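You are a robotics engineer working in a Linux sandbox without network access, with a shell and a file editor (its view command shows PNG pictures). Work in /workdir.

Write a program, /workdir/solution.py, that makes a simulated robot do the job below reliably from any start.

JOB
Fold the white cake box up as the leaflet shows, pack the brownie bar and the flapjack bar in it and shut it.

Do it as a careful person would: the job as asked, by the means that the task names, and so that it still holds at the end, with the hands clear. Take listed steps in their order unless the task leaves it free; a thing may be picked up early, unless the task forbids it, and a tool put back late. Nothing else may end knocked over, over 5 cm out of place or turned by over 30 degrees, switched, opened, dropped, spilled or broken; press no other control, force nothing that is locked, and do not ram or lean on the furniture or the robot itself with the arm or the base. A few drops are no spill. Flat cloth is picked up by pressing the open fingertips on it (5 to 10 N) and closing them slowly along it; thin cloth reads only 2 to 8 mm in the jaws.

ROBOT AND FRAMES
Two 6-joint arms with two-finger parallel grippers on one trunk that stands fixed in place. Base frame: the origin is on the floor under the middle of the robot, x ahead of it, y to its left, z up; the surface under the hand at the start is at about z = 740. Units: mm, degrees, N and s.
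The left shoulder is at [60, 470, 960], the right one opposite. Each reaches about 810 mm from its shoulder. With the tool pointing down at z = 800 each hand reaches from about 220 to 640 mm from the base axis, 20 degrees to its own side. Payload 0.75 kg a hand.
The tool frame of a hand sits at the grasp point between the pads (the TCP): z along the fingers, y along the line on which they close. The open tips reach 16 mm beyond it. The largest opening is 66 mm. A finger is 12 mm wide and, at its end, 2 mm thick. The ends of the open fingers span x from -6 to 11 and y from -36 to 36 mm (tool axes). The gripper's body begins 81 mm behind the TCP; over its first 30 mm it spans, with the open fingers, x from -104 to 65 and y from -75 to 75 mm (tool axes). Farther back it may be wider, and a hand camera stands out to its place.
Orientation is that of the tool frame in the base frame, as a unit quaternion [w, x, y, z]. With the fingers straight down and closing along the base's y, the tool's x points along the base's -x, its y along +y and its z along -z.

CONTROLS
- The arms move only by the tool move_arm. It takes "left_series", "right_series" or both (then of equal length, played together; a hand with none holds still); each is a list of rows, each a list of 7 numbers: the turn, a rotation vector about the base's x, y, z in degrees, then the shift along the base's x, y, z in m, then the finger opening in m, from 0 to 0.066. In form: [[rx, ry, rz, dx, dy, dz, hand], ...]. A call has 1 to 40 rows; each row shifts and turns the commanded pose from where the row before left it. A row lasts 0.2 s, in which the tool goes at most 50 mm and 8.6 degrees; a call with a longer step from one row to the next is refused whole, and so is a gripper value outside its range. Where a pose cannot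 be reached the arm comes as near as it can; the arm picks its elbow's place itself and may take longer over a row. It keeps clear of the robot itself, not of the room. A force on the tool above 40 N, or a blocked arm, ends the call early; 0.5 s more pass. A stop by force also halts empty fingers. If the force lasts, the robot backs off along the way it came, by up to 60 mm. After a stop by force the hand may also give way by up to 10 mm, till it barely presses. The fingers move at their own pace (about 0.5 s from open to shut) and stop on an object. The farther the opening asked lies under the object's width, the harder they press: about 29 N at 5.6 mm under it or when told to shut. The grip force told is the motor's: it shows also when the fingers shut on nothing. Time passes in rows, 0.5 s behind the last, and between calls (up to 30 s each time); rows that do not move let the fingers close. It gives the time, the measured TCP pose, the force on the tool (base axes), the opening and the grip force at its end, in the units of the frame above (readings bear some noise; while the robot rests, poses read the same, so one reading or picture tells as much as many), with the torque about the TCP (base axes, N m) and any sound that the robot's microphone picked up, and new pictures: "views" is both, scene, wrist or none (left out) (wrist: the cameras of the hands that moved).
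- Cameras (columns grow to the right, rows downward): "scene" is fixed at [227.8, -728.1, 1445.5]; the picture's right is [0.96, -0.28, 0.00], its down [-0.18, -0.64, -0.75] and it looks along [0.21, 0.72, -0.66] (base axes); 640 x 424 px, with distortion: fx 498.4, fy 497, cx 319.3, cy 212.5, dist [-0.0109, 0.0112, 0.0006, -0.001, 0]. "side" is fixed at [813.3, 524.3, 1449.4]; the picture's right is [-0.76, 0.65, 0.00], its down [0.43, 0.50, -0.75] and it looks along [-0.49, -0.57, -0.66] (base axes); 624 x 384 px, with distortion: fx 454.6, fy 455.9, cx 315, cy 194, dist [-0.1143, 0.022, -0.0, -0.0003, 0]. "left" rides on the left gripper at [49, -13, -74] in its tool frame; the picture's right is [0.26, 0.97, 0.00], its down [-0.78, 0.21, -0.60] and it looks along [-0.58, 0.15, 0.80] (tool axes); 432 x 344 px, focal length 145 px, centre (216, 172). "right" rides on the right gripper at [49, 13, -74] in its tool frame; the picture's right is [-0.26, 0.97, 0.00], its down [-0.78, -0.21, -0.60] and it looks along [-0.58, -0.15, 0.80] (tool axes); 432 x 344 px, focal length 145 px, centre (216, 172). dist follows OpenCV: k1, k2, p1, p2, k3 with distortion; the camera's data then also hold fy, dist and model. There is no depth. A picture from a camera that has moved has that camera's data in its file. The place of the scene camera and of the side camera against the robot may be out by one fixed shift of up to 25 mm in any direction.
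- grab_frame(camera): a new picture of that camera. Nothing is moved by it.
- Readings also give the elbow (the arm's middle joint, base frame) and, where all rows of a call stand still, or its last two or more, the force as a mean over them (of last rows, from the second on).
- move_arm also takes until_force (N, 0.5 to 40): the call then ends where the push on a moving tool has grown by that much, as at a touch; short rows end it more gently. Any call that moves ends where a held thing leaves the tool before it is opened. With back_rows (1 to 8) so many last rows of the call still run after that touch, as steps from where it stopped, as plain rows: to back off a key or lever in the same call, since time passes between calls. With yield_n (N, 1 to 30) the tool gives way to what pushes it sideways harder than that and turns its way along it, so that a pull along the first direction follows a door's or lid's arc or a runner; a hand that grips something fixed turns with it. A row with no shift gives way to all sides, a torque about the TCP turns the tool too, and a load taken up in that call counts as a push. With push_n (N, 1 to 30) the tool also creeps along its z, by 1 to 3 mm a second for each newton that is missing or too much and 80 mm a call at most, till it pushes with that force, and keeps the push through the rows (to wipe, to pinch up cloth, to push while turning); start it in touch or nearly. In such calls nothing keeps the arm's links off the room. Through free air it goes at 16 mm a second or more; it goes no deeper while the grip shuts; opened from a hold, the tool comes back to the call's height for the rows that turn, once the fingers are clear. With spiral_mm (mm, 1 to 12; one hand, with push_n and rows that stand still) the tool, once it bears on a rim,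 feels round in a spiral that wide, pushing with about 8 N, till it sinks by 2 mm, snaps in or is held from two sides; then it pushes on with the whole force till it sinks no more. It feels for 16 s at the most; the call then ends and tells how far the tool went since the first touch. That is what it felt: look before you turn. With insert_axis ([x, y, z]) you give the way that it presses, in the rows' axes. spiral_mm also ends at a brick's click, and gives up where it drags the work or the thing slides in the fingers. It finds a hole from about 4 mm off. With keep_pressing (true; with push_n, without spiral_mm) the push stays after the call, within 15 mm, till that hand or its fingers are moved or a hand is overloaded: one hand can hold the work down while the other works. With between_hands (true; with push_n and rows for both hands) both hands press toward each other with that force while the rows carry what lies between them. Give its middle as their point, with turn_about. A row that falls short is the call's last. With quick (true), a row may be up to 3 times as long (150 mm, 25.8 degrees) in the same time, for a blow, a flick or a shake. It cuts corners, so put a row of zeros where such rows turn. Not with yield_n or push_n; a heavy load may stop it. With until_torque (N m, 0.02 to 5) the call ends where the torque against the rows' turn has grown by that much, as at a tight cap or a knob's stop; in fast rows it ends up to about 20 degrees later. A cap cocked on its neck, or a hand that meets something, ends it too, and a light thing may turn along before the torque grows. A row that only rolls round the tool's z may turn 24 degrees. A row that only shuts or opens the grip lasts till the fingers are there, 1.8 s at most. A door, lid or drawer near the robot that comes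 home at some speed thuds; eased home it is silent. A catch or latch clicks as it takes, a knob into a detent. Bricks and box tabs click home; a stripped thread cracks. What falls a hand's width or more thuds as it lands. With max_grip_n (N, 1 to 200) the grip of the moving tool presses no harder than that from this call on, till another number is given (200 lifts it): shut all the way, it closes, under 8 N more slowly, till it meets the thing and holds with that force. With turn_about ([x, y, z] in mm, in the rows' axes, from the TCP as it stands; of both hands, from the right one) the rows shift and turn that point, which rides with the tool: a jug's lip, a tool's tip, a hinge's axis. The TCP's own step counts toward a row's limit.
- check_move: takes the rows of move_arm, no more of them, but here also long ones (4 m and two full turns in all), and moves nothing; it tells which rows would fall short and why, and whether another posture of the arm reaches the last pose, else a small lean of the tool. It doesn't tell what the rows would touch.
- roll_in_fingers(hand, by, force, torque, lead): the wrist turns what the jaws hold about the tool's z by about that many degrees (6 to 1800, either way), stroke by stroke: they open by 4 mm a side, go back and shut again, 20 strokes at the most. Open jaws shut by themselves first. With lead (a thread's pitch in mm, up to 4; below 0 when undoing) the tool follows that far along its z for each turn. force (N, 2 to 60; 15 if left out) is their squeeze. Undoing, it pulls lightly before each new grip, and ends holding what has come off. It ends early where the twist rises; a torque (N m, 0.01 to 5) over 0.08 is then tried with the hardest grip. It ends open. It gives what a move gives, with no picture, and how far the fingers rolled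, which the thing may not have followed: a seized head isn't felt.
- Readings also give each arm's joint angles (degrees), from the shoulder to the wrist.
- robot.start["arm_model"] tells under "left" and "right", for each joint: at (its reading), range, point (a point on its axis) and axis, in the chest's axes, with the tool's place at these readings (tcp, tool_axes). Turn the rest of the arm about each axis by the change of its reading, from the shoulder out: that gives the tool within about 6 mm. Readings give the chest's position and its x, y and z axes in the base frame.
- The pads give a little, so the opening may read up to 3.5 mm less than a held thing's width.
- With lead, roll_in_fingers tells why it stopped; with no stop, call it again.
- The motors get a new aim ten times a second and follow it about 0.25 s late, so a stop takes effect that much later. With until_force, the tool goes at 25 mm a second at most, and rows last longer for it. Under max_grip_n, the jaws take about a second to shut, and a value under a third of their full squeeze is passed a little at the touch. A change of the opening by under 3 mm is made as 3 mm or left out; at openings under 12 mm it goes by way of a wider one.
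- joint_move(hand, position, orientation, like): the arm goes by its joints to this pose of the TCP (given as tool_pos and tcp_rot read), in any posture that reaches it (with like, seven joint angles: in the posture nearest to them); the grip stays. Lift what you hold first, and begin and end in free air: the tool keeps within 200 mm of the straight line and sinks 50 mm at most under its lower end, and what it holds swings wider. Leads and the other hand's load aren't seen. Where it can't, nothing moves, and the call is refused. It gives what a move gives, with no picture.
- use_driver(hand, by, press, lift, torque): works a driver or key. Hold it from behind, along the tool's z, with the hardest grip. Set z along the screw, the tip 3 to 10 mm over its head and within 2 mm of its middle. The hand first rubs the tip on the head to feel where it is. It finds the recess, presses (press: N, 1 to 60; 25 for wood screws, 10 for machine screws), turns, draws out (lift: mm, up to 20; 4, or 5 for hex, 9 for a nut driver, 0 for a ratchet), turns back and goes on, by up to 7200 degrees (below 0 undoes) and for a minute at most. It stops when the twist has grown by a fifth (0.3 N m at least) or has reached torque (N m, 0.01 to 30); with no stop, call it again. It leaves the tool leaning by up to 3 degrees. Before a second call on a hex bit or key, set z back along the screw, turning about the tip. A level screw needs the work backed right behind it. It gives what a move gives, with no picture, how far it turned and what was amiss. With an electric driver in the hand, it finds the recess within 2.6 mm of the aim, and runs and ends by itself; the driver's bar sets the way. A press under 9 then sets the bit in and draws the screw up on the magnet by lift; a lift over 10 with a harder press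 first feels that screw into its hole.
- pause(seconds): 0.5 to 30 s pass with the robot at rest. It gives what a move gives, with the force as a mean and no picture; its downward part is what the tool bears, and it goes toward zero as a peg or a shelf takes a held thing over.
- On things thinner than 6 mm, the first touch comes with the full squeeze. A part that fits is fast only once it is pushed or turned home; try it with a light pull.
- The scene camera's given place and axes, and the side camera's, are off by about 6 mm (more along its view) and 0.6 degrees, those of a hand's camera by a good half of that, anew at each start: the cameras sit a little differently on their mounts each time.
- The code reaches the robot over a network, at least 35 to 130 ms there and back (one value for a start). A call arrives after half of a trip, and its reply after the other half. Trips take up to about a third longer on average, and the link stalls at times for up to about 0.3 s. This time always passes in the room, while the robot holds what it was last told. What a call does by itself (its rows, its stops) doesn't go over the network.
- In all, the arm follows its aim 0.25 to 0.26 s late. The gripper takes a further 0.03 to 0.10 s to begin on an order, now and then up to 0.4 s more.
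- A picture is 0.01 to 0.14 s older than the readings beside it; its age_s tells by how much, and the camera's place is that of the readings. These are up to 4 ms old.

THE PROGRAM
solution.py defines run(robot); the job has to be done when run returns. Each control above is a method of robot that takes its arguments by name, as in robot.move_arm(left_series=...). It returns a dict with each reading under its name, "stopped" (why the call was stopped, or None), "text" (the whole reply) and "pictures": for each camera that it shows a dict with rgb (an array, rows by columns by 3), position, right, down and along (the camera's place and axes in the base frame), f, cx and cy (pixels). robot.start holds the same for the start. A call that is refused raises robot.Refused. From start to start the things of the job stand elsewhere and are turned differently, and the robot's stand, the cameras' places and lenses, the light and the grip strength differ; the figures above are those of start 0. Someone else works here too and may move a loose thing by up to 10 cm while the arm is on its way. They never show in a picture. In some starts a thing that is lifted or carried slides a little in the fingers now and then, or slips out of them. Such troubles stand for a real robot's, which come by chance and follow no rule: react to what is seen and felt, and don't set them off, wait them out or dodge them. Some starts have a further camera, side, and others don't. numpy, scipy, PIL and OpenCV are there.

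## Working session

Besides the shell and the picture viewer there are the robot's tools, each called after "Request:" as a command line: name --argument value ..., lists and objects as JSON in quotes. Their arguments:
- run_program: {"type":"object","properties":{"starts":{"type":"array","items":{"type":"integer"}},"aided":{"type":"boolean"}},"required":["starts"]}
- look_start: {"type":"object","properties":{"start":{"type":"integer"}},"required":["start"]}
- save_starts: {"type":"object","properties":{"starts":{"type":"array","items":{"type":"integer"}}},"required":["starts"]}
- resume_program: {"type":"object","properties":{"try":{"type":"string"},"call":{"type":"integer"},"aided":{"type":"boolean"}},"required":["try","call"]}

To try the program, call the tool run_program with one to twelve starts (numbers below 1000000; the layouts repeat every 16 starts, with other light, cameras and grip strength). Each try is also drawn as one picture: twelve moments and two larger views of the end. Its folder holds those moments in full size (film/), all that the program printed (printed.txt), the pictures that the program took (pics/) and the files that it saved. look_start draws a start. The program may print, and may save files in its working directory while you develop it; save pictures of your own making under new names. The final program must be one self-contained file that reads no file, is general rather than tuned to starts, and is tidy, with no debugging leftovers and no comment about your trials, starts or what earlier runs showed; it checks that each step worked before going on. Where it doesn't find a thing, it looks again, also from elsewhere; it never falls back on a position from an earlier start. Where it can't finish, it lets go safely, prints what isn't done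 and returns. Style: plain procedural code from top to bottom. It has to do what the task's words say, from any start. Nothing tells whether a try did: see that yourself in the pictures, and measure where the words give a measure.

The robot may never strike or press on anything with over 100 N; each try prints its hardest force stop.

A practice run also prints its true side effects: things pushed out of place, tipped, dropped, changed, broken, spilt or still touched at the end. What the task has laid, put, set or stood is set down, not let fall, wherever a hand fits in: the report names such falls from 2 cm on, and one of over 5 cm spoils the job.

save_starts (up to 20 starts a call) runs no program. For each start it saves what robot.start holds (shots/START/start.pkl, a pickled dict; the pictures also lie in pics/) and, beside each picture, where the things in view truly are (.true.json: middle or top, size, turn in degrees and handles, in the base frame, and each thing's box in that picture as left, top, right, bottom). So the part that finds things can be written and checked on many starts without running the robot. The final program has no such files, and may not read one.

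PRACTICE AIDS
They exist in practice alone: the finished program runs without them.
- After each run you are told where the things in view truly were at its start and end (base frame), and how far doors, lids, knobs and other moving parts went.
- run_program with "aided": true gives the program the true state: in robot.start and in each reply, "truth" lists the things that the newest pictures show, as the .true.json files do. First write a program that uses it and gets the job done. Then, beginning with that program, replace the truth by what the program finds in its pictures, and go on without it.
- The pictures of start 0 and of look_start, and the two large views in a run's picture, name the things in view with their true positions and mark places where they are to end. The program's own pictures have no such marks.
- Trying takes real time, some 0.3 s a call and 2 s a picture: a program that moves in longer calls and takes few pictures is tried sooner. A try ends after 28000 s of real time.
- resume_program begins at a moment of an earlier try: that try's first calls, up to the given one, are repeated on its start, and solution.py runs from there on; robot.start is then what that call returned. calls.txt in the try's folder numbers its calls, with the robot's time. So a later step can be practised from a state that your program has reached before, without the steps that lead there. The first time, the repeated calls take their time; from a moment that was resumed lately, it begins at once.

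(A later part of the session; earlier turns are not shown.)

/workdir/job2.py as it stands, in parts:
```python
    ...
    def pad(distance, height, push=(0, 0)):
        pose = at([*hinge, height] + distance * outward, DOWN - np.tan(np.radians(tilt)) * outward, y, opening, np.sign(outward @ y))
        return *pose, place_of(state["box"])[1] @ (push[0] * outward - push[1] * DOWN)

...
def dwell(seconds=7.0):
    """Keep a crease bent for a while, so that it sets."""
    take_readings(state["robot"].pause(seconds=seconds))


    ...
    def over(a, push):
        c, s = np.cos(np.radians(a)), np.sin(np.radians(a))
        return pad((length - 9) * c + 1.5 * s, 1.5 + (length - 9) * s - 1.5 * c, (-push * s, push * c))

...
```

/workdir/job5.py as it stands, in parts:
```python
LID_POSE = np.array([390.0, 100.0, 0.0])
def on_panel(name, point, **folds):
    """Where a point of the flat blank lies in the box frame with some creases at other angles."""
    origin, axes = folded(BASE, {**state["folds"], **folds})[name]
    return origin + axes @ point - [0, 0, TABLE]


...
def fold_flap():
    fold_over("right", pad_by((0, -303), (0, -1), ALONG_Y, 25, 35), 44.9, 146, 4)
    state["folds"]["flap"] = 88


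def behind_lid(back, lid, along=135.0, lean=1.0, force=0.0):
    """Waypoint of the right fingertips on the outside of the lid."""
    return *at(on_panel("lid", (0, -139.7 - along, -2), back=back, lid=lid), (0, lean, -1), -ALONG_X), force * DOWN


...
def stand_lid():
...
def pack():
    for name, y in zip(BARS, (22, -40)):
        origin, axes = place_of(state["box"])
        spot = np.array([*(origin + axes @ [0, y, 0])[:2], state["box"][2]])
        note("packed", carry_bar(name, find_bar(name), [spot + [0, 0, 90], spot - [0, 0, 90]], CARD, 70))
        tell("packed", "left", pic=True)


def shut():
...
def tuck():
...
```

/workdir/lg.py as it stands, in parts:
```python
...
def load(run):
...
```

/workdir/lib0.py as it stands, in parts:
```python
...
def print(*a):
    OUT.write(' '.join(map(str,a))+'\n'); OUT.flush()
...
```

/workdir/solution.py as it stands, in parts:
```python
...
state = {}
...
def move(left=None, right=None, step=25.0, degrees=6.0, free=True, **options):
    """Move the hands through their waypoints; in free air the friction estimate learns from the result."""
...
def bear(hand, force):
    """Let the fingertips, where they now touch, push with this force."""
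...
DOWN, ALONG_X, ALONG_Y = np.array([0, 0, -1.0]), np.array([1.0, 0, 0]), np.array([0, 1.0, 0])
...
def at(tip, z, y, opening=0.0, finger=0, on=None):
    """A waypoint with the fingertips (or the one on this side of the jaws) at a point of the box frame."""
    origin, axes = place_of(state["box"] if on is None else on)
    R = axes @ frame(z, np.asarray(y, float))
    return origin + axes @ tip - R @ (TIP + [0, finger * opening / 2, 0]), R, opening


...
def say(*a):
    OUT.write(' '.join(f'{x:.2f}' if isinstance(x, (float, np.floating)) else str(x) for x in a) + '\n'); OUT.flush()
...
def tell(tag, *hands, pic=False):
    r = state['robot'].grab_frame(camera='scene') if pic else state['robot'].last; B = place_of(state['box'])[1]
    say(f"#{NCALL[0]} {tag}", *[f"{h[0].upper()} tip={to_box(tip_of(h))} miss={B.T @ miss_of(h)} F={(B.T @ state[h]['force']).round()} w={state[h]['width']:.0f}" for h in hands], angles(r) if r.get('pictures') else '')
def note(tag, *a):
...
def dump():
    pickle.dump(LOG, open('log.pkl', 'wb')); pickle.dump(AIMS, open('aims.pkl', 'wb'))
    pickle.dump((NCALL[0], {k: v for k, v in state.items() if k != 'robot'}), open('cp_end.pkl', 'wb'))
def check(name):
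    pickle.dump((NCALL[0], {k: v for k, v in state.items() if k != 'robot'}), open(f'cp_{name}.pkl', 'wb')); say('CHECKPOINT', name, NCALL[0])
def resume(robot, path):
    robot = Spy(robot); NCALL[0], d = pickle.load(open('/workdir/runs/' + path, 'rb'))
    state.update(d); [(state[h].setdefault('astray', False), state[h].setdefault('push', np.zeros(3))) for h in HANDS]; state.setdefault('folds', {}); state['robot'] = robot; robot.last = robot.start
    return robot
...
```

```bash
cd /workdir && cat job2.py job3.py job4.py
```

```text
# ---------------------------------------------------------------- folding

HOLD = 20.0     # N with which one hand keeps the card in place


def hold(hand, spot, z, y, toward=(0, 0), force=HOLD):
    """Press the shut fingertips on a spot of the flat card, leaning a little toward where the other hand will push from."""
    travel(hand, at((*spot, 16), z, y))
    settle(hand, within=2, tries=2)
    move(**{hand: at((*spot, 2), z, y)}, step=4, free=False)
    note("touch", hand)
    bear(hand, place_of(state["box"])[1] @ [6 * toward[0], 6 * toward[1], -force])
    note("press", hand)


def pad_by(hinge, outward, y, opening=66, tilt=5.0):
    """Waypoints for the pad of an open hand beside a flat flap: by distance outward from its hinge, height and push."""
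    outward = np.array([*outward, 0.0])

    def pad(distance, height, push=(0, 0)):
        pose = at([*hinge, height] + distance * outward, DOWN - np.tan(np.radians(tilt)) * outward, y, opening, np.sign(outward @ y))
        return *pose, place_of(state["box"])[1] @ (push[0] * outward - push[1] * DOWN)

    return pad


def break_crease(hand, hinge, outward, y, length, angle=42.0, pin=6.0, extra=0.0):
    """Pin the card beside a crease with one fingertip, take the flat flap's edge on the other pad, and tip the hand."""
    outward, shift = np.array([*outward, 0.0]), np.zeros(3)

    def fingers(tipped, height, opening, press=0.0, width=None):
        z = DOWN + np.tan(np.radians(tipped - 2.4)) * outward
        pose = at([*hinge, height] - pin * outward, z, y, width or opening, -np.sign(outward @ y))
        return pose[0] + shift, pose[1], opening, press * DOWN

    def pinch(tipped):
        width = length + pin * np.cos(np.radians(tipped))
        return fingers(tipped, 2, width - 7, 22 + extra, width)

    wide = min(66.0, length + pin + 5)
    travel(hand, fingers(0, 14, wide), 75)
    for _ in range(4):
        settle(hand)
        move(**{hand: [fingers(0, 2, wide), fingers(0, 2, wide, 22)]}, step=4, free=False)
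        note("pinned", hand)
        off = (miss_of(hand) + shift) * [1, 1, 0]
        if abs(off @ place_of(state["box"])[1] @ outward) < 2:
            break
        shift -= 0.8 * off
        move(**{hand: [fingers(0, 3, wide), fingers(0, 14, wide)]}, step=4, free=False)
    move(**{hand: [pinch(0)] * 4}, free=False, max_grip_n=12)
    note("edge", hand)
    caught = state[hand]["width"] > length + pin - 5
    if caught:
        move(**{hand: [pinch(a) for a in np.linspace(3, angle, 10)]}, free=False, views="both")
        note("tipped", hand)
    move(**{hand: [fingers(angle * caught, 3, wide - 4, 4), fingers(angle * caught, 10, wide)]}, step=8, free=False, max_grip_n=200)
    move(**{hand: fingers(angle * caught / 2, 60, 66)}, step=15, views="both")
    note("off", hand)
    return caught


def dwell(seconds=7.0):
    """Keep a crease bent for a while, so that it sets."""
    take_readings(state["robot"].pause(seconds=seconds))


def fold_over(hand, pad, length, angle, push=4.0):
    """Catch the lifted edge of a flap on the pad, lead it over to an angle and let the crease set there."""
    def over(a, push):
        c, s = np.cos(np.radians(a)), np.sin(np.radians(a))
        return pad((length - 9) * c + 1.5 * s, 1.5 + (length - 9) * s - 1.5 * c, (-push * s, push * c))

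    travel(hand, pad(length + 8, 14), 75)
    move(**{hand: [pad(length + 8, 1), pad(length - 2, 1)]}, step=8, free=False)
    move(**{hand: [over(a, 0) for a in (10, 25, 45, 70)] + [over(105, 2), over(125, 3), over(140, 4), over(angle - 8, push)]}, step=5, free=False)
    dwell(2)
    move(**{hand: over(angle, push)}, step=2, free=False)
    dwell()
    tell("over", hand, pic=True)
    move(**{hand: [over(135, 0), over(100, 0), pad(25, length + 15)]}, step=10, views="both")
    note("free", hand)


def raise_sides(first=True):
    if first:
        for side in (-1, 1):
            break_crease("right", (side * 81.5, -55), (side, 0), -ALONG_X, 53.5, 40, extra=12 * (side > 0))
            need("RS" if side < 0 else "LS", 5)
            state["folds"]["side", side] = 16
            locate_box(("side", side))
        rest("right")
        hold("left", (0, 35), (0.1, -0.65, -1), -ALONG_X)
        locate_box()
    for side in (-1, 1):
        fold_over("right", pad_by((side * 81.5, -55), (side, 0), ALONG_X), 53.5, 158, 7)
        state["folds"].update({("side", side): 92, ("ear", side, 1): -30, ("ear", side, -1): -30})
        locate_box(("side", side), ("ear", side, 1), ("ear", side, -1))
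        need("RS" if side < 0 else "LS", 78)


def locate_box(*creases):
    agreeing = fit_box(look("scene", *HANDS), (14, 8, 4, 3), creases)
    note("located", agreeing)


def let_go(hand):
    """Take the push off the fingertips, then draw them straight back."""
    bear(hand, np.zeros(3))
    p, R = state[hand]["goal"]
    move(**{hand: [(p + [0, 0, 8], R, None), (p + [0, 0, 30] - 60 * R[:, 2], R, None)]}, step=12)


def fold_ear(hand, side, end, angle):
    """Sweep an ear round with the inner finger, well past square, while the outer finger backs the side wall."""
    def fingers(inner, outer, along, height, lean=0.8):
        z = (-0.012 * max(0, inner - 105) * (side < 0), -lean * end, -1)
        return at((side * (inner + outer) / 2, end * (83.2 + along), height), z, -end * ALONG_X, outer - inner)

    def sweep(a, outer=0, lean=0.8):
        across, along = 45 * np.sin(np.radians(a)), 45 * np.cos(np.radians(a))
        inner = 82.7 - across + 1.5 * np.sign(along)
        return fingers(inner, max(inner, outer), along + 7, 13 + across * (0.12 if a <= 90 else 0.08), lean)

    start = 96 + 60 * np.sin(np.radians(-min(0, state["folds"]["ear", side, end])))
    travel(hand, fingers(start, start, 95, 45), 90)
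    locate_box(("side", side))
    move(**{hand: [fingers(start, start, 72, 15), fingers(start, start, 46, 13)]}, step=10)
    move(**{hand: [sweep(-10), sweep(10), sweep(30, 70), sweep(50, 90), sweep(70, 94), sweep(88, 93, 0.55)]}, step=8, free=False, views="both")
    note("square", hand)
    move(**{hand: [sweep(105, 88, 0.3), sweep(120, 85, 0.3), sweep(135, 85, 0.3), sweep(angle, 85, 0.3)]}, step=6, free=False)
    dwell()
    tell("set", hand, pic=True)
    move(**{hand: [fingers(inner, 85, -30, 15, 0.3) for inner in (47, 38, 29, 20)] + [fingers(17, 82, -30, 15, 0.3)] * 2}, free=False)
    move(**{hand: [fingers(22, 88, -33, 25, 0.3), fingers(24, 90, -30, 75, 0.3)]}, step=15, views="both")
    note("off", hand)
    state["folds"]["ear", side, end] = 88


def drag(hand, goal):
    """Draw the box to a place with the hand that holds it down."""
    shift = np.array([*(goal - state["box"])[:2], 0])
    p, R = state[hand]["goal"]
    force = 8 * unit(shift) + 20 * DOWN
    move(**{hand: [(p, R, None, force), (p + shift, R, None, force), (p + shift, R, None, 20 * DOWN)]}, step=10, free=False)
    note("dragged", hand)
    state["box"] = state["box"] + [*(tip_of(hand) - p - R @ TIP)[:2], 0]
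    let_go(hand)
    rest(hand)
    locate_box()


def fold_ears():
    let_go("left")
    hold("left", (0, 100), (0.1, -0.65, -1), -ALONG_X)
    for side in (1, -1):
        fold_ear("right", side, -1, 149)
    rest("right")
    check("back_ears")
    drag("left", FRONT_POSE)
    hold("right", (0, -25), (0, 0.65, -1), ALONG_X)
    check("front_pose")
    for side in (1, -1):
        fold_ear("left", side, 1, 149)


def jaws(lower, upper, push=(0, 0)):
    """Waypoint of the left hand with its two fingertips at these (Y, Z) in the middle of the box."""
    across = np.subtract(lower, upper)
    pose = at((0, *np.add(lower, upper) / 2), (0, across[1], -across[0]), (0, *across), np.linalg.norm(across))
    return *pose, place_of(state["box"])[1] @ [0, *push]


def fold_front():
    locate_box()
    break_crease("left", (0, 146.3), (0, 1), ALONG_Y, 52.5, 36, pin=4.5)
    locate_box()
    raise_front()
    need("FW", 20)
    check("raised")
    roll_front()


def raise_front():
    pad = pad_by((0, 86.7), (0, 1), ALONG_Y, 52, 45)
    move(left=[pad(125, 25), pad(122, 2)], step=10, free=False)
    move(left=[pad(104, 1), pad(100, 12)], step=6, free=False, views="both")
    note("under", "left")
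    for arc in (((93, 25), (90, 40)), ((88, 55), (88, 70), (88, 85), (88, 95))):
        move(left=[pad(r * np.cos(np.radians(a)), r * np.sin(np.radians(a))) for r, a in arc], step=10, free=False, views="both")
        note("up", "left")
    dwell(3)
    move(left=[pad(40, 85), pad(90, 90), pad(125, 90)], step=15, views="both")
    note("free", "left")


def roll_front():
    def tip(angle, opening, tilt=48):
        angle, tilt = np.radians([angle, tilt])
        upper = np.array([86.7 + 94 * np.cos(angle), 1.5 + 94 * np.sin(angle)])
        return jaws(upper + max(opening, 0.1) * np.array([np.cos(tilt), -np.sin(tilt)]), upper)

    move(left=[jaws((205.1, 69.9), (205, 70)), jaws((185.1, 54.9), (185, 55))], step=15)
    move(left=[tip(angle, opening) for angle, opening in ((35, 0), (55, 15), (70, 35), (85, 55))], step=10, free=False, views="both")
    note("upright", "left")
    for lower, upper in (((110, 55), (68, 95)), ((98, 46), (52, 85)), ((95, 38), (42, 70)), ((94, 30), (38, 52)), ((93, 22), (43, 32)), ((99, 16), (49, 20)), ((105, 11), (55, 12))):
        move(left=jaws(lower, upper), step=6, degrees=4, free=False, views="both")
        note("roll", "left")
    check("low")
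    seat_tabs()


def seat_tabs():
    for _ in range(6):
        grip("left", 45)
        move(left=at((0, 80, 14), DOWN, ALONG_Y, 45), free=False)
        width = grip("left", 0)
        tell("pinch", "left", pic=True)
        if width < 11:
            break
    grip("left", 0, 12)
    tell("eased", "left", pic=True)
    move(left=[(*at((0, 83, 12), DOWN, ALONG_Y), 20 * DOWN), (*at((0, 83, 5), DOWN, ALONG_Y), 24 * DOWN)], step=2, free=False, views="both")
    tell("down", "left")
    bear("left", np.zeros(3))
    grip("left", 30)
    tell("open", "left", pic=True)
    move(left=[at((0, 82, 75), DOWN, ALONG_Y, 30), at((0, 82, 75), DOWN, ALONG_X, 0)], step=15)
    for x in (0, -45, 45):
        move(left=[at((x, 82, 66), DOWN, ALONG_X)])
        reply = move(left=[at((x, 82, 57), DOWN, ALONG_X), (*at((x, 82, 55), DOWN, ALONG_X), 20 * DOWN)], step=4, free=False, views="both")
        tell("press", "left")
        move(left=[at((x, 82, 57), DOWN, ALONG_X), at((x, 82, 68), DOWN, ALONG_X)], step=4, free=False, views="both")
        tell("off", "left")
```

```bash
cd /workdir && cat job5.py dev.py b.sh d.sh out.sh exp/e22.py exp/e27.py exp/e28.py exp/e29.py exp/e30.py
```

```text
LID_POSE = np.array([390.0, 100.0, 0.0])


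def on_panel(name, point, **folds):
    """Where a point of the flat blank lies in the box frame with some creases at other angles."""
    origin, axes = folded(BASE, {**state["folds"], **folds})[name]
    return origin + axes @ point - [0, 0, TABLE]


def shift_box(goal):
    """Take the box by its front wall and slide it to a pose."""
    travel("left", at((0, 83.4, 75), DOWN, ALONG_Y, 40), 90)
    settle("left", within=2)
    move(left=at((0, 83.4, 30), DOWN, ALONG_Y, 40), step=10)
    width = grip("left", 0, 15)
    note("front gripped", width)
    state["box"] = goal.copy()
    move(left=at((0, 83.4, 30), DOWN, ALONG_Y), step=10, degrees=3)
    settle("left", within=2)
    tell("shifted", "left", pic=True)
    grip("left", 40)
    move(left=at((0, 83.4, 90), DOWN, ALONG_Y, 40), step=15)
    locate_box()


def loosen_lid():
    for side in (-1, 1):
        break_crease("right", (side * 77.1, -245), (side, 0), -ALONG_X, 45.3, 40, extra=12 * (side > 0))
        need("RW" if side < 0 else "LW", 5)
        state["folds"]["wing", side] = 16
        locate_box(("wing", side))
    break_crease("right", (0, -303), (0, -1), ALONG_Y, 44.9, 36)
    need("LF", 5)
    state["folds"]["flap"] = 14
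    locate_box("flap")


def raise_back():
    def fingers(back, lid, opening, finger):
        point = on_panel("flap", (0, -325, 1.5 + 2.5 * finger), back=back, lid=lid)
        return at(np.maximum(point, [0, -400, 1 + 0.7 * opening * (finger > 0)]), (0, 1, -1), ALONG_Y, opening, finger)

    hold("left", (0, 0), (0.1, -0.65, -1), -ALONG_X)
    travel("right", at((0, -360, 25), (0, 1, -1), ALONG_Y, 40, -1), 75)
    move(right=[at((0, -358, 2), (0, 1, -1), ALONG_Y, 40, -1), at((0, -338, 1), (0, 1, -1), ALONG_Y, 40, -1)], step=8, free=False, views="both")
    note("under", "right")
    for arc in ((4, 10, 20), (30, 40, 50, 60), (70, 80, 90)):
        move(right=[fingers(a, min(20, 0.6 * a), 40, -1) for a in arc], step=15, free=False, views="both")
        note("up", "right")
    move(right=[fingers(70, 12, 40, -1), fingers(55, 8, 40, -1)] + [fingers(a, 0, 40, 1) for a in (45, 35, 25, 15)], step=25, free=False, views="both")
    note("laid", "right")
    move(right=[fingers(8, 0, 16, 1), fingers(0, 0, 16, 1)], step=10, free=False)
    dwell()
    tell("laid", "right", pic=True)
    let_go("left")
    tell("tray", "left", pic=True)
    hold("left", (0, -185), (0.1, -0.55, -1), -ALONG_X)
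    move(right=[at((0, -330, 2), (0, 1, -1), ALONG_Y, 40, -1), at((0, -365, 4), (0, 1, -1), ALONG_Y, 40, -1), at((0, -375, 50), (0, 1, -1), ALONG_Y, 40, -1)], step=15, free=False, views="both")
    note("free", "right")


def fold_flaps():
    for side in (-1, 1):
        fold_over("right", pad_by((side * 77.1, -268), (side, 0), ALONG_X), 45.3, 155, 7)
        state["folds"]["wing", side] = 92
    fold_flap()


def fold_flap():
    fold_over("right", pad_by((0, -303), (0, -1), ALONG_Y, 25, 35), 44.9, 146, 4)
    state["folds"]["flap"] = 88


def behind_lid(back, lid, along=135.0, lean=1.0, force=0.0):
    """Waypoint of the right fingertips on the outside of the lid."""
    return *at(on_panel("lid", (0, -139.7 - along, -2), back=back, lid=lid), (0, lean, -1), -ALONG_X), force * DOWN


def on_front(tipped=0.0, opening=0.0, height=25.0):
    """Waypoint of the left fingers astride the front wall, with the box tipped over its front edge."""
    R = turn([-np.radians(tipped), 0, 0])
    return at([0, 88.2, 0] + R @ [0, -4.8, height], R @ DOWN, ALONG_Y, opening)


def stand_lid():
    let_go("left")
    travel("left", on_front(0, 40, 75), 90)
    travel("right", at((0, -345, 15), (0, 1, -1), -ALONG_X), 100)
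    settle(*HANDS, within=2)
    move(left=on_front(0, 40), step=10)
    note("front gripped", grip("left", 0, 20))
    move(left=[on_front(a) for a in (5, 10, 15, 20)], degrees=3, free=False, views="both")
    note("lid", "left")
    move(right=at((0, -275, 8), (0, 1, -1), -ALONG_X), step=12, free=False)
    move(left=[on_front(a) for a in (15, 10, 5, 0)], degrees=3, free=False, views="both")
    note("under", "right")
    for arc in ((15, 25, 35, 45), (55, 65, 75, 85, 92)):
        move(right=[behind_lid(a, min(20, 0.5 * a)) for a in arc], step=15, free=False, views="both")
        note("up", "right")
    dwell()
    move(right=[behind_lid(a, 8) for a in (75, 60, 45, 30, 20)], step=20, free=False, views="both")
    note("free", "right")
    state["folds"].update(back=42, lid=6)
    grip("left", 40)
    move(left=on_front(0, 40, 90), step=15)


def pack():
    for name, y in zip(BARS, (22, -40)):
        origin, axes = place_of(state["box"])
        spot = np.array([*(origin + axes @ [0, y, 0])[:2], state["box"][2]])
        note("packed", carry_bar(name, find_bar(name), [spot + [0, 0, 90], spot - [0, 0, 90]], CARD, 70))
        tell("packed", "left", pic=True)


def shut():
    rim = (0.1, -1, -1), -ALONG_X
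    travel("left", at((0, 84, 70), *rim), 110)
    settle("left", within=2)
    move(left=[at((0, 84, 58), *rim), (*at((0, 84, 56), *rim), 12 * DOWN)], step=4, free=False)
    note("rim", "left")
    above = behind_lid(20, 0, 200)[:3]
    travel("right", above, 150)
    move(right=behind_lid(20, 0))
    settle("right", within=2)
    move(right=[behind_lid(a, min(20, 0.3 * a)) for a in (35, 45, 55, 65, 75, 85, 91)], step=20, free=False, views="both")
    note("up", "right")
    for arc in ((30, 36), (42, 48), (55, 62)):
        move(right=[behind_lid(91, a, lean=0.8) for a in arc], step=8, free=False, views="both")
        note("lid", "right")
    check("ajar")
    tuck()


def tuck():
    rim = (0.1, -1, -1), -ALONG_X

    def on_flap(lid, flap):
        return at(on_panel("flap", (0, -331, -1), back=90, lid=lid, flap=flap), *rim)

    move(left=[at((0, 84, 58), *rim), at((0, 88, 62), *rim), at((0, 110, 80), *rim)], step=8, free=False)
    move(right=behind_lid(91, 70, lean=0.8), left=at((0, 95, 82), *rim), step=5, free=False, views="both")
    note("lid", "right")
    for flap in (90, 98, 106):
        move(left=on_flap(70, flap), step=3, free=False, views="both")
        note("flap", "left", "right")
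    for lid in (73, 77):
        move(left=on_flap(lid, 106), right=behind_lid(91, lid, lean=0.8), step=2, free=False, views="both")
        note("flap", "left", "right")
    move(left=[at((0, 100, 70), *rim), at((0, 140, 90), *rim)], step=8, free=False, views="both")
    note("flap", "left", "right")
    move(right=[behind_lid(91, 90, lean=0.8, force=4), behind_lid(90, 90, lean=0.8, force=12)], step=5, free=False)
    dwell()
    tell("home", "right", pic=True)
    let_go("right")
    tell("off", "right", pic=True)
    dwell(20)
    tell("later", "right", pic=True)

# ---------------------------------------------------------------- development helpers
import pickle, time
np.set_printoptions(precision=1, suppress=True, linewidth=250)
OUT = open('out.txt', 'w'); LOG = []; NCALL = [0]; TRUTH = {}; STRICT = [2]
def say(*a):
    OUT.write(' '.join(f'{x:.2f}' if isinstance(x, (float, np.floating)) else str(x) for x in a) + '\n'); OUT.flush()
def truth(r):
    t = r.get('truth', [])
    if isinstance(t, dict): t = t['things']
    return {a['name'].replace('white cake box ', '').replace('white cake ', ''): a for a in t}
SHORT = {'right side': 'RS', 'left side': 'LS', 'right front ear': 'RFE', 'left front ear': 'LFE', 'right back ear': 'RBE', 'left back ear': 'LBE', 'front wall': 'FW', 'wall top': 'WT', 'inner wall': 'IW', 'back wall': 'BW', 'lid': 'LID', 'right lid wing': 'RW', 'left lid wing': 'LW', 'lid flap': 'LF'}
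def angles(r):
    t = truth(r); b = t.get('box', {}); TRUTH.update(t)
    c = np.r_[b['centre'][:2], (b['yaw'] + 360) % 360 - 180] - state.get('box', 0) if b else ''
    return f"dbox {c}{' tilt %s' % b['tilt'] if b.get('tilt') else ''} " + changed(t)
AIMS = []
class Spy:
    def __init__(s, robot): s._arm = robot.start; s.robot = robot; s.start = robot.start; s.Refused = robot.Refused
    def __getattr__(s, n):
        def f(**k):
            if hasattr(s, '_arm'): AIMS.append((NCALL[0], {h: (state[h]['q'].copy(), state[h]['aim'].copy(), state[h]['lead'].copy(), s._arm.get(h + '_wrist_force'), s._arm.get(h + '_ft_torque')) for h in HANDS}))
            r = getattr(s.robot, n)(**k); NCALL[0] += 1
            if 'left_wrist_force' in r: s._arm = r
            if r.get('pictures'): LOG.append((NCALL[0], r, {h: state[h]['q'].copy() for h in HANDS}, state.get('box'))); TRUTH.update(truth(r))
            if r.get('stopped'):
                say('  STOP', NCALL[0], r['stopped'][:90])
                if STRICT[0]: STRICT[0] -= 1
                if not STRICT[0]: raise Failed('stop')
            for l in r.get('text', '').split('\n'):
                if 'sound' in l or 'click' in l or 'short' in l: say('  TEXT', NCALL[0], l[:200])
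            s.last = r
            return r
        return f
def to_box(p): o, B = place_of(state['box']); return B.T @ (p - o)
def tell(tag, *hands, pic=False):
    r = state['robot'].grab_frame(camera='scene') if pic else state['robot'].last; B = place_of(state['box'])[1]
    say(f"#{NCALL[0]} {tag}", *[f"{h[0].upper()} tip={to_box(tip_of(h))} miss={B.T @ miss_of(h)} F={(B.T @ state[h]['force']).round()} w={state[h]['width']:.0f}" for h in hands], angles(r) if r.get('pictures') else '')
def note(tag, *a):
    if tag == 'calibrate':
        tell('calibrate'); say('   ', a[0], a[1], state['box'])
        for h in HANDS:
            V = [v for v in a[2] if v['name'] == h]; t = find_fingertips(V)
            say('   ', h, state[h]['cal'], None if t is None else (t - fingertip_pixels(V[0], state[h]['cal'])).ravel())
    elif tag == 'located': say(f'#{NCALL[0]} located', a[0], state['box'], est(), '| true', angles({'truth': list(TRUTH.values())}))
    elif tag == 'slid': tell(tag, *a)
    elif tag == 'blank': tell(f'blank {a[0]}')
    elif a and all(isinstance(x, str) and x in HANDS for x in a): tell(tag, *a)
    else: say(f'#{NCALL[0]}', tag, *a)
def dump():
    pickle.dump(LOG, open('log.pkl', 'wb')); pickle.dump(AIMS, open('aims.pkl', 'wb'))
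    pickle.dump((NCALL[0], {k: v for k, v in state.items() if k != 'robot'}), open('cp_end.pkl', 'wb'))
def check(name):
    pickle.dump((NCALL[0], {k: v for k, v in state.items() if k != 'robot'}), open(f'cp_{name}.pkl', 'wb')); say('CHECKPOINT', name, NCALL[0])
def resume(robot, path):
    robot = Spy(robot); NCALL[0], d = pickle.load(open('/workdir/runs/' + path, 'rb'))
    state.update(d); [(state[h].setdefault('astray', False), state[h].setdefault('push', np.zeros(3))) for h in HANDS]; state.setdefault('folds', {}); state['robot'] = robot; robot.last = robot.start
    return robot
def find_fingertips(views):
    """Pixels of the two open fingertips in a hand's camera, or None: the corners that stay dark in all its pictures."""
    light = np.max([view["rgb"].mean(2) for view in views], 0)
    tips = []
    for column, row in np.round(fingertip_pixels(views[0], np.zeros(18))).astype(int):
        window = cv2.resize(light[row - 20:row + 20, column - 20:column + 20], None, fx=5, fy=5)
        dark, ground = np.percentile(window, 2), np.percentile(window[:60], 5)
        if ground < dark + 30:
            return None
        rows, columns = np.nonzero(window < (dark + ground) / 2)
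        lean = 0.6 * np.sign(column - views[0]["cx"] + 10)
        first = np.argmin(rows + lean * columns)
        tips.append([column - 20.4 + columns[first] / 5, row - 20.4 + rows[first] / 5])
    return np.array(tips)


def fingertip_pixels(view, cal):
    mount = view["place"] + cal[-6:-3], turn(np.radians(cal[-3:])) @ view["axes"]
    return project(view, FINGER_CORNERS, mount)


FINGER_CORNERS = np.array([[8.5, -33.0, 16.0], [8.5, 33.0, 16.0]])
NAME = {'RS': ('side', -1), 'LS': ('side', 1), 'RFE': ('ear', -1, 1), 'LFE': ('ear', 1, 1), 'RBE': ('ear', -1, -1), 'LBE': ('ear', 1, -1), 'FW': 'front', 'WT': 'top', 'IW': 'inner', 'BW': 'back', 'LID': 'lid', 'RW': ('wing', -1), 'LW': ('wing', 1), 'LF': 'flap'}
def est(): return ' '.join(f"{s}={state['folds'][n]:.0f}" for s, n in NAME.items() if n in state['folds'])
def need(s, least):
    k = [k for k in SHORT if SHORT[k] == s][0]
    if TRUTH[k]['now'] < least: raise Failed(f'{s} only {TRUTH[k]["now"]}')
SHOWN = {}
def changed(t):
    out = [(s, t[k]['now']) for k, s in SHORT.items() if k in t and abs(t[k]['now'] - SHOWN.get(s, 0)) > 0.9]; SHOWN.update(out)
    return ' '.join(f'{s}={a:.0f}' for s, a in out)
#!/bin/bash
cd /workdir; ./mk.sh core.py vis.py job[0-9].py dev.py exp/$1.py
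#!/bin/bash
cd /workdir; E=$1 python3 dr.py core.py vis.py job[0-9].py d1.py 2>&1 | tail -${2:-20} | cut -c1-125
#!/bin/bash
n=$(ls -d /workdir/runs/* | tail -1 | xargs basename | cut -c1-3); for d in /workdir/runs/${n}_*; do echo "== $d"; if [ -n "$1" ]; then grep -E "$1" $d/out.txt; else cat $d/out.txt; fi; done
def run(robot):
    robot=Spy(robot); set_up(robot)
    try:
        calibrate(SURVEY[::2]); bring_blank(); calibrate(SURVEY); check('cal')
        raise_sides(); check('sides'); fold_ears(); check('ears')
    except Failed as e: say('FAILED',e)
    finally: dump()
POSE=FRONT_POSE
def run(robot):
    robot=resume(robot,'051_start13/cp_end.pkl'); STRICT[0]=2
    try:
        state['folds'].update(front=90,top=90,inner=90)
        let_go('right'); rest('right'); shift_box(LID_POSE); rest('left'); check('shifted'); loosen_lid(); check('loose')
        raise_back(); check('laid'); fold_flaps()
    except Failed as e: say('FAILED',e)
    finally: dump()
POSE=LID_POSE
def run(robot):
    robot=resume(robot,'052_start13/cp_end.pkl'); STRICT[0]=2
    try:
        locate_box()
        break_crease("right", (0, -303), (0, -1), ALONG_Y, 44.9, 36)
        need("LF", 5)
        state["folds"]["flap"] = 14
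        locate_box("flap"); check('loose')
        raise_back(); check('laid'); fold_flaps()
    except Failed as e: say('FAILED',e)
    finally: dump()
POSE=LID_POSE
def run(robot):
    robot=resume(robot,'054_start13/cp_flap.pkl'); STRICT[0]=3
    try:
        stand_lid(); check('stood'); pack(); check('packed'); shut()
    except Failed as e: say('FAILED',e)
    finally: dump()
POSE=LID_POSE
def run(robot):
    robot=resume(robot,'055_start13/cp_ajar.pkl'); STRICT[0]=3
    try:
        tuck()
    except Failed as e: say('FAILED',e)
    finally: dump()
```

```bash
cd /workdir && cat runs/056_start13/out.txt; ls runs/056_start13 runs/056_start13/pics | head -80; cat runs/055_start13/out.txt | tail -50; cat d1.py dr.py | head -120
```

```text
#482 lid R tip=[ -0.8  38.6 103. ] miss=[-0.8 -2.2  1.2] F=[-15. -23.   2.] w=0 dbox [2.4 0.1 1.1] RS=90 LS=90 RBE=90 FW=90 WT=88 IW=91 BW=90 LID=70 RW=97 LW=101 LF=89
#483 flap L tip=[ 0.5 78.7 85.8] miss=[0.5 0.  0.9] F=[-9.  5.  3.] w=0 R tip=[ -0.7  38.9 102.9] miss=[-0.7 -1.8  1.2] F=[-13. -20.   4.] w=0 dbox [2.4 0.1 1.1] 
#484 flap L tip=[ 0.6 76.4 84.6] miss=[0.6 1.4 1.2] F=[-8.  5.  5.] w=0 R tip=[ -0.7  39.  102.9] miss=[-0.7 -1.7  1.2] F=[-13. -18.   2.] w=0 dbox [2.4 0.1 1.1] LF=97
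#485 flap L tip=[ 0.7 72.1 83.7] miss=[0.7 0.9 1.1] F=[-7.  7.  4.] w=0 R tip=[ -0.7  39.1 103. ] miss=[-0.7 -1.6  1.3] F=[-11. -16.   3.] w=0 dbox [2.4 0.1 1.1] BW=88 LID=73 LF=103
#486 flap L tip=[ 0.5 72.  75.8] miss=[ 0.5 -0.4  1.5] F=[ 2. -1.  5.] w=0 R tip=[-0.6 42.7 98.9] miss=[-0.6 -0.4  3.8] F=[5. 6. 5.] w=0 dbox [ 2.4 -0.9  1.1] BW=86 LID=77
#487 flap L tip=[ 0.8 73.5 64.7] miss=[0.8 0.1 1.5] F=[-7.  4.  4.] w=0 R tip=[-1.7 44.  87.6] miss=[-1.7 -1.5  1.6] F=[-16. -24.   3.] w=0 dbox [ 2.4 -0.9  1.1] LID=82 LF=101
#488 flap L tip=[  0.  139.3  89.5] miss=[ 0.  -0.7 -0.5] F=[ 9. -4. -9.] w=0 R tip=[-1.7 44.4 87.6] miss=[-1.7 -1.1  1.6] F=[-12. -19.   3.] w=0 dbox [ 2.4 -0.9  1.1] LF=93
#491 home R tip=[-3.1 42.8 54.6] miss=[-3.1 -5.5 -3.4] F=[3. 4. 1.] w=0 dbox [ 2.4 -1.9  1.1] BW=88 LID=94 LF=88
#494 off R tip=[ -2.2   6.3 141.2] miss=[0.6 0.3 6.6] F=[15. 23. -2.] w=0 dbox [ 2.4 -1.9  1.1] BW=83 LID=61 LF=90
#496 later R tip=[ -2.7   5.1 144.8] miss=[ 0.1 -0.9 10.2] F=[ 7. 10. -2.] w=0 dbox [ 2.4 -1.9  1.1] 
runs/056_start13:
aims.pkl
calls.txt
cp_end.pkl
film
film.png
log.pkl
out.txt
pics
printed.txt
solution.py

runs/056_start13/pics:
549_right.json
549_right.png
549_scene.json
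549_scene.png
551_left.json
551_left.png
551_right.json
551_right.png
551_scene.json
551_scene.png
552_left.json
552_left.png
552_scene.json
552_scene.png
553_left.json
553_left.png
553_scene.json
553_scene.png
554_left.json
554_left.png
554_scene.json
554_scene.png
555_left.json
555_left.png
555_right.json
555_right.png
555_scene.json
555_scene.png
556_left.json
556_left.png
556_right.json
556_right.png
556_scene.json
556_scene.png
557_left.json
557_left.png
557_scene.json
557_scene.png
560_scene.json
560_scene.png
563_scene.json
563_scene.png
565_scene.json
565_scene.png
#437 front gripped 8.50
#438 lid L tip=[-0.2 91.9 23.9] miss=[-0.2 -0.4 -1.2] F=[10. -7. -7.] w=8 dbox [0.4 6.1 0.1] tilt 19 RS=90 LS=90 RBE=88 LBE=88 FW=90 WT=90 IW=91 BW=1 RW=97 LW=101 LF=89
#440 under R tip=[  -1.6 -271.2    8.7] miss=[-1.6  3.8  0.7] F=[-6. -4.  6.] w=0 dbox [2.4 2.1 1.1] BW=16 LID=3
#441 up R tip=[  -4.8 -183.5  158.7] miss=[-4.8  0.9 -1.1] F=[-12.  -9.   0.] w=0 dbox [2.4 0.1 1.1] BW=55 LID=9
#442 up R tip=[ -3.6 -38.4 179.9] miss=[-3.6 -0.9 -1. ] F=[-12. -16.  -1.] w=0 dbox [3.4 0.1 1.1] RBE=90 LBE=90 BW=90 LID=23
#444 free R tip=[   0.7 -255.5   81.3] miss=[0.7 1.9 1.4] F=[3. 0. 4.] w=0 dbox [3.4 0.1 1.1] RBE=89 LBE=88 BW=42 LID=9
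CHECKPOINT stood 446
#449 bar brownie 0.67 [476. 295.  80.] [475. 295.  80.] (0, 0)
#452 gripped 40.10 4.80
#455 set down 40.10
#457 packed True
#458 packed L tip=[-0.4 21.5 82.7] miss=[-0.4 -0.5  2.7] F=[ 0.  1. -8.] w=55 dbox [2.4 0.1 1.1] WT=88
#461 bar flapjack 0.68 [330. 292.  89.] [330. 291.  90.] (0, 0)
#464 gripped 44.50 5.10
#467 set down 44.50
#469 packed True
#470 packed L tip=[ -1.8 -38.9  81.3] miss=[-1.8  1.1  1.3] F=[-0.  0. -7.] w=55 dbox [2.4 0.1 1.1] 
CHECKPOINT packed 470
#473 rim L tip=[-0.7 87.  53.9] miss=[-0.7  3.  -2.1] F=[ 3. -0. 14.] w=0 
#477 up R tip=[  0.6 -44.1 180.9] miss=[ 0.6 -3.5 -0.9] F=[-13. -15.  -1.] w=0 dbox [2.4 0.1 1.1] RBE=90 LBE=90 BW=90 LID=21
#478 lid R tip=[  0.8 -10.9 163.8] miss=[ 0.8 -3.5 -0.6] F=[-14. -20.  -2.] w=0 dbox [2.4 0.1 1.1] LID=36
#479 lid R tip=[  0.7  10.4 145.4] miss=[ 0.7 -3.4 -0.3] F=[-12. -18.   0.] w=0 dbox [2.4 0.1 1.1] LID=48
#480 lid R tip=[  0.7  30.6 119.8] miss=[ 0.7 -2.3  0.9] F=[-13. -21.   1.] w=0 dbox [2.4 0.1 1.1] LID=62
CHECKPOINT ajar 480
#482 lid R tip=[-0.3 40.4 95.8] miss=[-0.3 -2.6  0.8] F=[-18. -24.   2.] w=0 dbox [2.4 0.1 1.1] LID=74
#483 landed R tip=[ 0.8 43.1 95.4] miss=[ 0.8 -1.2  4.9] F=[-14. -23.  12.] w=0 dbox [3.4 2.1 1.1] 
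#484 flap L tip=[ 1.5 85.2 70. ] miss=[ 1.5 -0.8  3. ] F=[-6.  9.  5.] w=0 R tip=[ 0.9 43.1 95.3] miss=[ 0.9 -1.2  4.7] F=[-12. -18.  13.] w=0 dbox [3.4 2.1 1.1] LF=88
#485 flap L tip=[ 4.8 84.1 70.3] miss=[4.8 4.1 3.3] F=[-8. 16.  7.] w=0 R tip=[ 0.9 43.  95.4] miss=[ 0.9 -1.4  4.8] F=[-10. -17.  13.] w=0 dbox [3.4 2.1 1.1] FW=90 LF=89
#486 flap L tip=[ 9.8 83.5 70.5] miss=[9.8 9.5 3.5] F=[-7. 23.  9.] w=0 R tip=[ 1.  42.4 95.2] miss=[ 1.  -2.   4.7] F=[ -9. -16.  15.] w=0 dbox [3.4 2.1 1.1] 
  STOP 487 stopped in row 6 (right hand): the force on the tool passed its limit at 40 N (the reading
#487 flap L tip=[ 8.4 86.3 61.5] miss=[0. 0. 0.] F=[-2.  0. -1.] w=0 R tip=[ 1.5 44.1 96. ] miss=[0. 0. 0.] F=[13. 17.  2.] w=0 dbox [4.4 2.1 0.1] FW=90 WT=94 IW=85 LF=92
#491 home R tip=[ 4.7 49.8 94.4] miss=[ 4.7  1.5 36.4] F=[ 1. -1. 11.] w=0 dbox [ 7.4 11.1  0.1] BW=87 LID=77 LF=84
#494 off R tip=[  6.3  16.4 201.4] miss=[ 2.4  5.4 25.9] F=[16. 23. -1.] w=0 dbox [ 7.4 11.1  0.1] RBE=89 LBE=88 BW=47 LID=44
#496 later R tip=[  6.7  14.6 206. ] miss=[ 2.7  3.7 30.5] F=[ 7.  9. -1.] w=0 dbox [ 7.4 11.1  0.1] 
STRICT=[0]
def locate_box(*a): pass
def force_lead(*a): return np.zeros(6)
def note(tag,*a):
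    if tag in("off","free","pinched","press","upright","dragged","roll","up","laid","under","lid","flap"): robot.report(tag)
def resume(*a):
    state["box"]=globals().get("POSE",state["box"]).copy()
    rest(*HANDS); state['folds'].update({('side',s):88 for s in(1,-1)}); state['folds'].update({('ear',s,e):-12 for s in(1,-1) for e in (1,-1)}); return robot
def dump(): pass
def say(*a): print(*a)
exec(open(sys.argv[-1].replace('d1.py','exp/'+__import__('os').environ['E']+'.py')).read()); run(robot)
import sys,dry,numpy as np
src=''.join(open(f).read() for f in sys.argv[1:-1]); exec(src)
np.set_printoptions(precision=1,suppress=True)
def dead_band(arm,q): return np.zeros((2,6))
def bear(*a): pass
def note(*a): pass
def tell(*a,**k): pass
def check(*a): pass
def say(*a): pass
def need(*a): pass
robot=dry.Dry(globals()); set_up(robot); state['box']=SIDES_POSE.copy()
exec(open(sys.argv[-1]).read())
```

```bash
cd /workdir && python3 -c "
import json,glob
f=sorted(glob.glob('shots/13/pics/*.true.json'))
print(f)
d=json.load(open(f[0]))
print(json.dumps(d)[:5000])
"; ls start0 start0/pics; cat mont.py
```

```text
['shots/13/pics/000_left.true.json', 'shots/13/pics/000_right.true.json', 'shots/13/pics/000_scene.true.json', 'shots/13/pics/000_side.true.json']
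{"time_s": 0.0, "things": [{"name": "white cake box", "centre": [364.0, -102.0, 742.0], "size": [163.0, 173.0, 3.0], "yaw": 156.0, "tilt": 0, "foot_top_z": [740.0, 743.0], "box": [67, 17, 166, 138]}, {"name": "brownie bar", "centre": [355.0, 180.0, 749.0], "size": [46.0, 100.0, 18.0], "yaw": 138.0, "tilt": 0, "foot_top_z": [740.0, 758.0], "box": [214, 93, 250, 138]}, {"name": "white cake box inside", "top": [363.0, -104.0, 743.0], "size": [136.0, 136.0], "yaw": 156.0}, {"name": "flapjack bar", "centre": [493.0, 163.0, 749.0], "size": [46.0, 100.0, 18.0], "yaw": 89.0, "tilt": 0, "foot_top_z": [740.0, 758.0], "box": [203, 144, 225, 177]}, {"name": "white cake box back wall", "centre": [318.0, -206.0, 742.0], "moves": "turns", "axis": [-0.92, 0.4, 0.0], "pivot": [329.0, -182.0, 742.0], "now": -0.0, "shut_open": [90.0, 0.0], "box": [39, 0, 81, 95]}, {"name": "white cake box right side", "centre": [264.0, -59.0, 742.0], "moves": "turns", "axis": [0.4, 0.92, 0.0], "pivot": [289.0, -70.0, 742.0], "now": 0.0, "shut_open": [90.0, 0.0], "box": [83, 0, 176, 82]}, {"name": "white cake box right back ear", "centre": [220.0, -162.0, 742.0], "handles": [[214.0, -185.0, 742.0]], "moves": "turns", "axis": [-0.92, 0.4, 0.0], "pivot": [231.0, -135.0, 742.0], "now": 0.0, "shut_open": [90.0, 0.0], "box": [62, 0, 86, 16]}, {"name": "white cake box left side", "centre": [463.0, -146.0, 742.0], "moves": "turns", "axis": [-0.4, -0.92, 0.0], "pivot": [438.0, -135.0, 742.0], "now": -0.0, "shut_open": [90.0, 0.0], "box": [65, 96, 138, 143]}, {"name": "white cake box front wall", "centre": [409.0, 2.0, 742.0], "moves": "turns", "axis": [0.92, -0.4, 0.0], "pivot": [398.0, -23.0, 742.0], "now": -0.0, "shut_open": [90.0, 0.0], "box": [139, 84, 186, 140]}, {"name": "white cake box left back ear", "centre":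 [418.0, -249.0, 742.0], "handles": [[399.0, -265.0, 742.0]], "moves": "turns", "axis": [-0.92, 0.4, 0.0], "pivot": [430.0, -222.0, 742.0], "now": 0.0, "shut_open": [90.0, 0.0], "box": [36, 79, 68, 114]}, {"name": "white cake box right front ear", "centre": [310.0, 44.0, 742.0], "handles": [[322.0, 63.0, 742.0]], "moves": "turns", "axis": [0.92, -0.4, 0.0], "pivot": [297.0, 17.0, 742.0], "now": -0.0, "shut_open": [90.0, 0.0], "box": [165, 60, 196, 99]}, {"name": "white cake box wall top", "centre": [421.0, 29.0, 742.0], "moves": "turns", "axis": [0.92, -0.4, 0.0], "pivot": [419.0, 26.0, 742.0], "now": 0.0, "shut_open": [90.0, 0.0], "box": [164, 100, 187, 136]}, {"name": "white cake box lid", "centre": [275.0, -305.0, 741.0], "moves": "turns", "axis": [-0.92, 0.4, 0.0], "pivot": [308.0, -230.0, 741.0], "now": 0.0, "shut_open": [90.0, 0.0], "box": [0, 0, 46, 77]}, {"name": "white cake box left front ear", "centre": [508.0, -42.0, 742.0], "handles": [[507.0, -17.0, 742.0]], "moves": "turns", "axis": [0.92, -0.4, 0.0], "pivot": [496.0, -70.0, 742.0], "now": 0.0, "shut_open": [90.0, 0.0]}, {"name": "white cake box right lid wing", "centre": [184.0, -269.0, 742.0], "handles": [[164.0, -274.0, 742.0]], "moves": "turns", "axis": [0.4, 0.92, 0.0], "pivot": [204.0, -274.0, 741.0], "now": 0.0, "shut_open": [90.0, 0.0]}, {"name": "white cake box inner wall", "centre": [433.0, 56.0, 742.0], "handles": [[440.0, 72.0, 741.0]], "moves": "turns", "axis": [0.92, -0.4, 0.0], "pivot": [422.0, 32.0, 742.0], "now": 0.0, "shut_open": [90.0, 0.0], "box": [167, 102, 204, 158]}]}
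start0:
pics

start0/pics:
000_left.json
000_left.png
000_right.json
000_right.png
000_scene.json
000_scene.png
000_side.json
000_side.png
import sys,cv2,numpy as np
# mont.py out cols scale files...
out,cols,sc=sys.argv[1],int(sys.argv[2]),float(sys.argv[3])
ims=[]
for f in sys.argv[4:]:
    crop=None
    if '@' in f: f,c=f.split('@'); crop=list(map(int,c.split(',')))
    im=cv2.imread(f)
    if crop: im=im[crop[1]:crop[3],crop[0]:crop[2]]
    im=(255*(im/255.)**0.7).astype('u1')
    im=cv2.resize(im,None,fx=sc,fy=sc,interpolation=cv2.INTER_CUBIC if sc>1 else cv2.INTER_AREA)
    cv2.putText(im,f.split('/')[-1][:-4],(3,12),0,0.42,(0,255,255),1); ims.append(im)
h=max(i.shape[0] for i in ims); w=max(i.shape[1] for i in ims)
M=np.zeros((h*((len(ims)+cols-1)//cols),w*cols,3),'u1')
for k,i in enumerate(ims): M[k//cols*h:k//cols*h+i.shape[0],k%cols*w:k%cols*w+i.shape[1]]=i
cv2.imwrite(out,M)
```

```bash
cd /workdir && P=runs/056_start13/pics; python3 mont.py v/m.png 3 2.5 $P/549_scene.png@300,40,500,190 $P/554_scene.png@300,40,500,190 $P/556_scene.png@300,40,500,190 $P/560_scene.png@300,40,500,190 $P/563_scene.png@300,40,500,190 $P/565_scene.png@300,40,500,190; cat runs/056_start13/printed.txt | tail; tail -20 runs/056_start13/calls.txt | cut -c1-200
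```

```text
477 966.1 s move_arm
478 967.8 s move_arm
479 969.4 s move_arm
480 971.4 s move_arm
481 973.5 s move_arm
482 975.1 s move_arm
483 977.1 s move_arm
484 978.2 s move_arm
485 979.4 s move_arm
486 981.2 s move_arm
487 983.1 s move_arm
488 985.9 s move_arm
489 988.5 s move_arm
490 996.0 s pause
491 996.0 s grab_frame
492 997.4 s move_arm
493 999.8 s move_arm
494 999.8 s grab_frame
495 1020.3 s pause
496 1020.4 s grab_frame
```

View /workdir/runs/056_start13/film.png

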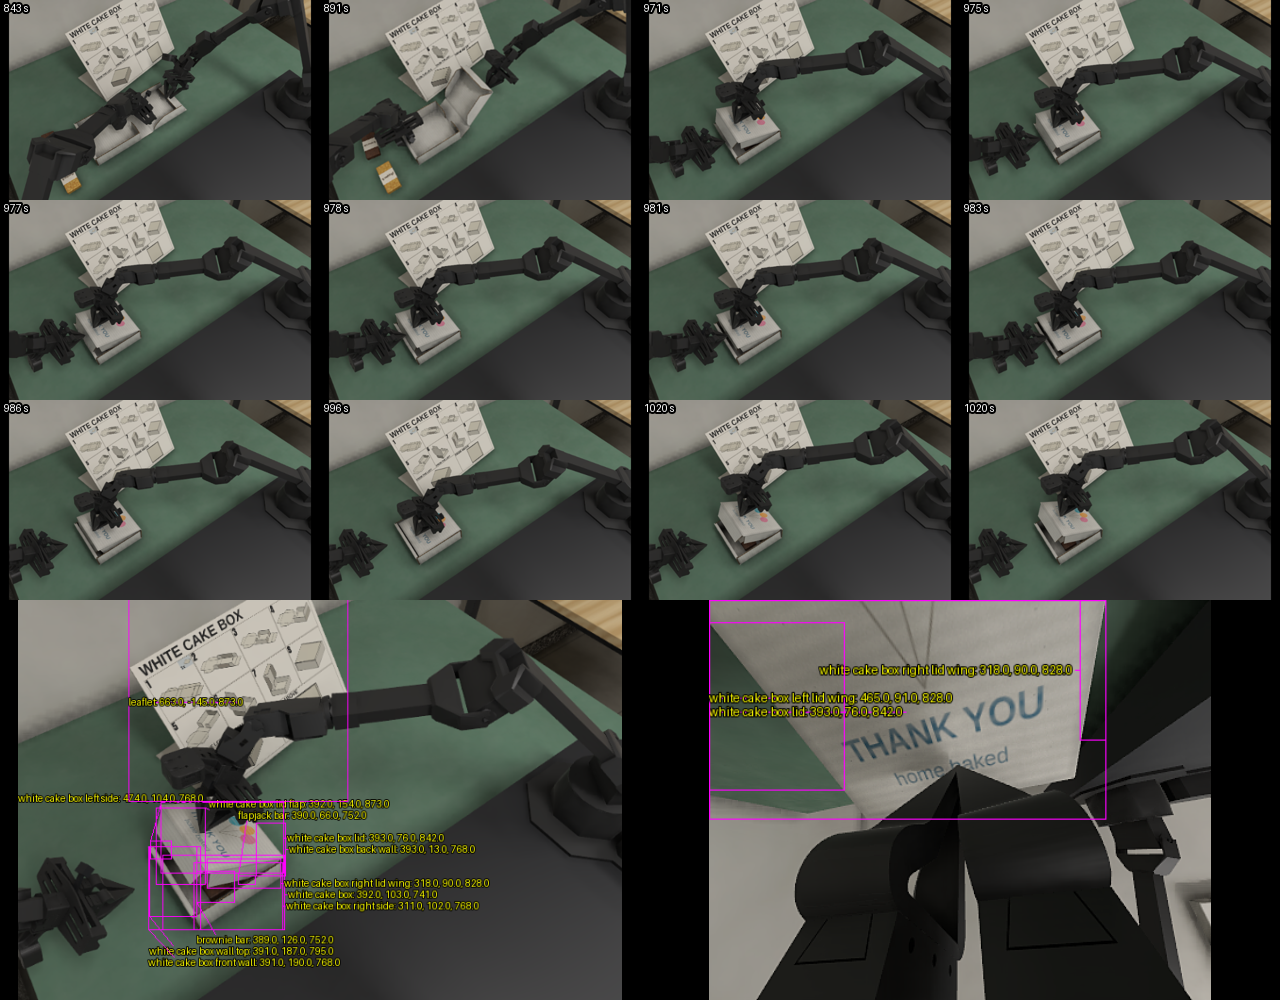

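```bash
cd /workdir && python3 - <<'E'
s=open('job2.py').read()
s=s.replace('''[over(a, 0) for a in (10, 25, 45, 70)] + [over(105, 2), over(125, 3), over(140, 4), over(angle - 8, push)]}''','''[over(a, max(0, a - 70) / 18) for a in (10, 25, 45, 70, 90, 105, 125, 140) if a < angle - 8] + [over(angle - 8, push)]}''')
s=s.replace('''[over(135, 0), over(100, 0), pad(25, length + 15)]''','''[over(angle - 20, 0), over(angle - 55, 0), pad(35, length + 15)]''')
open('job2.py','w').write(s)
s=open('job5.py').read()
s=s.replace('''44.9, 146, 4)
    state["folds"]["flap"] = 88''','''44.9, 115, 3)
    state["folds"]["flap"] = 65''')
i=s.index('def tuck():')
s=s[:i]+'''def tuck():
    rim = (0.1, -1, -1), -ALONG_X

    def on_flap(lid, flap):
        return at(on_panel("flap", (0, -336, -1), back=88, lid=lid + 2, flap=flap), *rim)

    move(left=[at((0, 84, 58), *rim), at((0, 90, 62), *rim), at((0, 125, 85), *rim)], step=8, free=False)
    move(right=behind_lid(91, 69, lean=0.8), left=at((0, 112, 90), *rim), step=5, free=False, views="both")
    note("lid", "right")
    for flap in (62, 75, 88, 98, 107):
        move(left=on_flap(69, flap), step=3, free=False, views="both")
        note("flap", "left", "right")
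    for lid in (72, 75):
        move(left=on_flap(lid, 107), right=behind_lid(91, lid + 1, lean=0.8), step=2, free=False, views="both")
        note("flap", "left", "right")
    move(left=[at((0, 100, 70), *rim), at((0, 140, 90), *rim)], step=8, free=False, views="both")
    note("flap", "left", "right")
    move(right=[behind_lid(91, 90, lean=0.8, force=4), behind_lid(90, 90, lean=0.8, force=12)], step=5, free=False)
    dwell()
    tell("home", "right", pic=True)
    bear("right", np.zeros(3))
    p, R = state["right"]["goal"]
    for up in (4, 10, 20, 60):
        move(right=(p + [0, 0, up], R, None), step=3, free=False, views="both")
        tell("off", "right")
    dwell(20)
    tell("later", "right", pic=True)
'''
open('job5.py','w').write(s)
open('exp/e31.py','w').write('''POSE=LID_POSE
def run(robot):
    robot=resume(robot,'053_start13/cp_end.pkl'); STRICT[0]=3
    try:
        state['folds'].update(back=0,lid=0)
        fold_flap(); check('flap'); stand_lid(); check('stood'); pack(); check('packed'); shut()
    except Failed as e: say('FAILED',e)
    finally: dump()
''')
E
./b.sh e31; cat runs/054_start13/solution.py | tail -9
```

```text
    return ' '.join(f'{s}={a:.0f}' for s, a in out)
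POSE=LID_POSE
def run(robot):
    robot=resume(robot,'053_start13/cp_end.pkl'); STRICT[0]=2
    try:
        state['folds'].update({'back':0,'lid':0,('wing',1):99,('wing',-1):97})
        fold_flap(); check('flap'); stand_lid(); check('stood'); pack(); check('packed'); shut()
    except Failed as e: say('FAILED',e)
    finally: dump()
```

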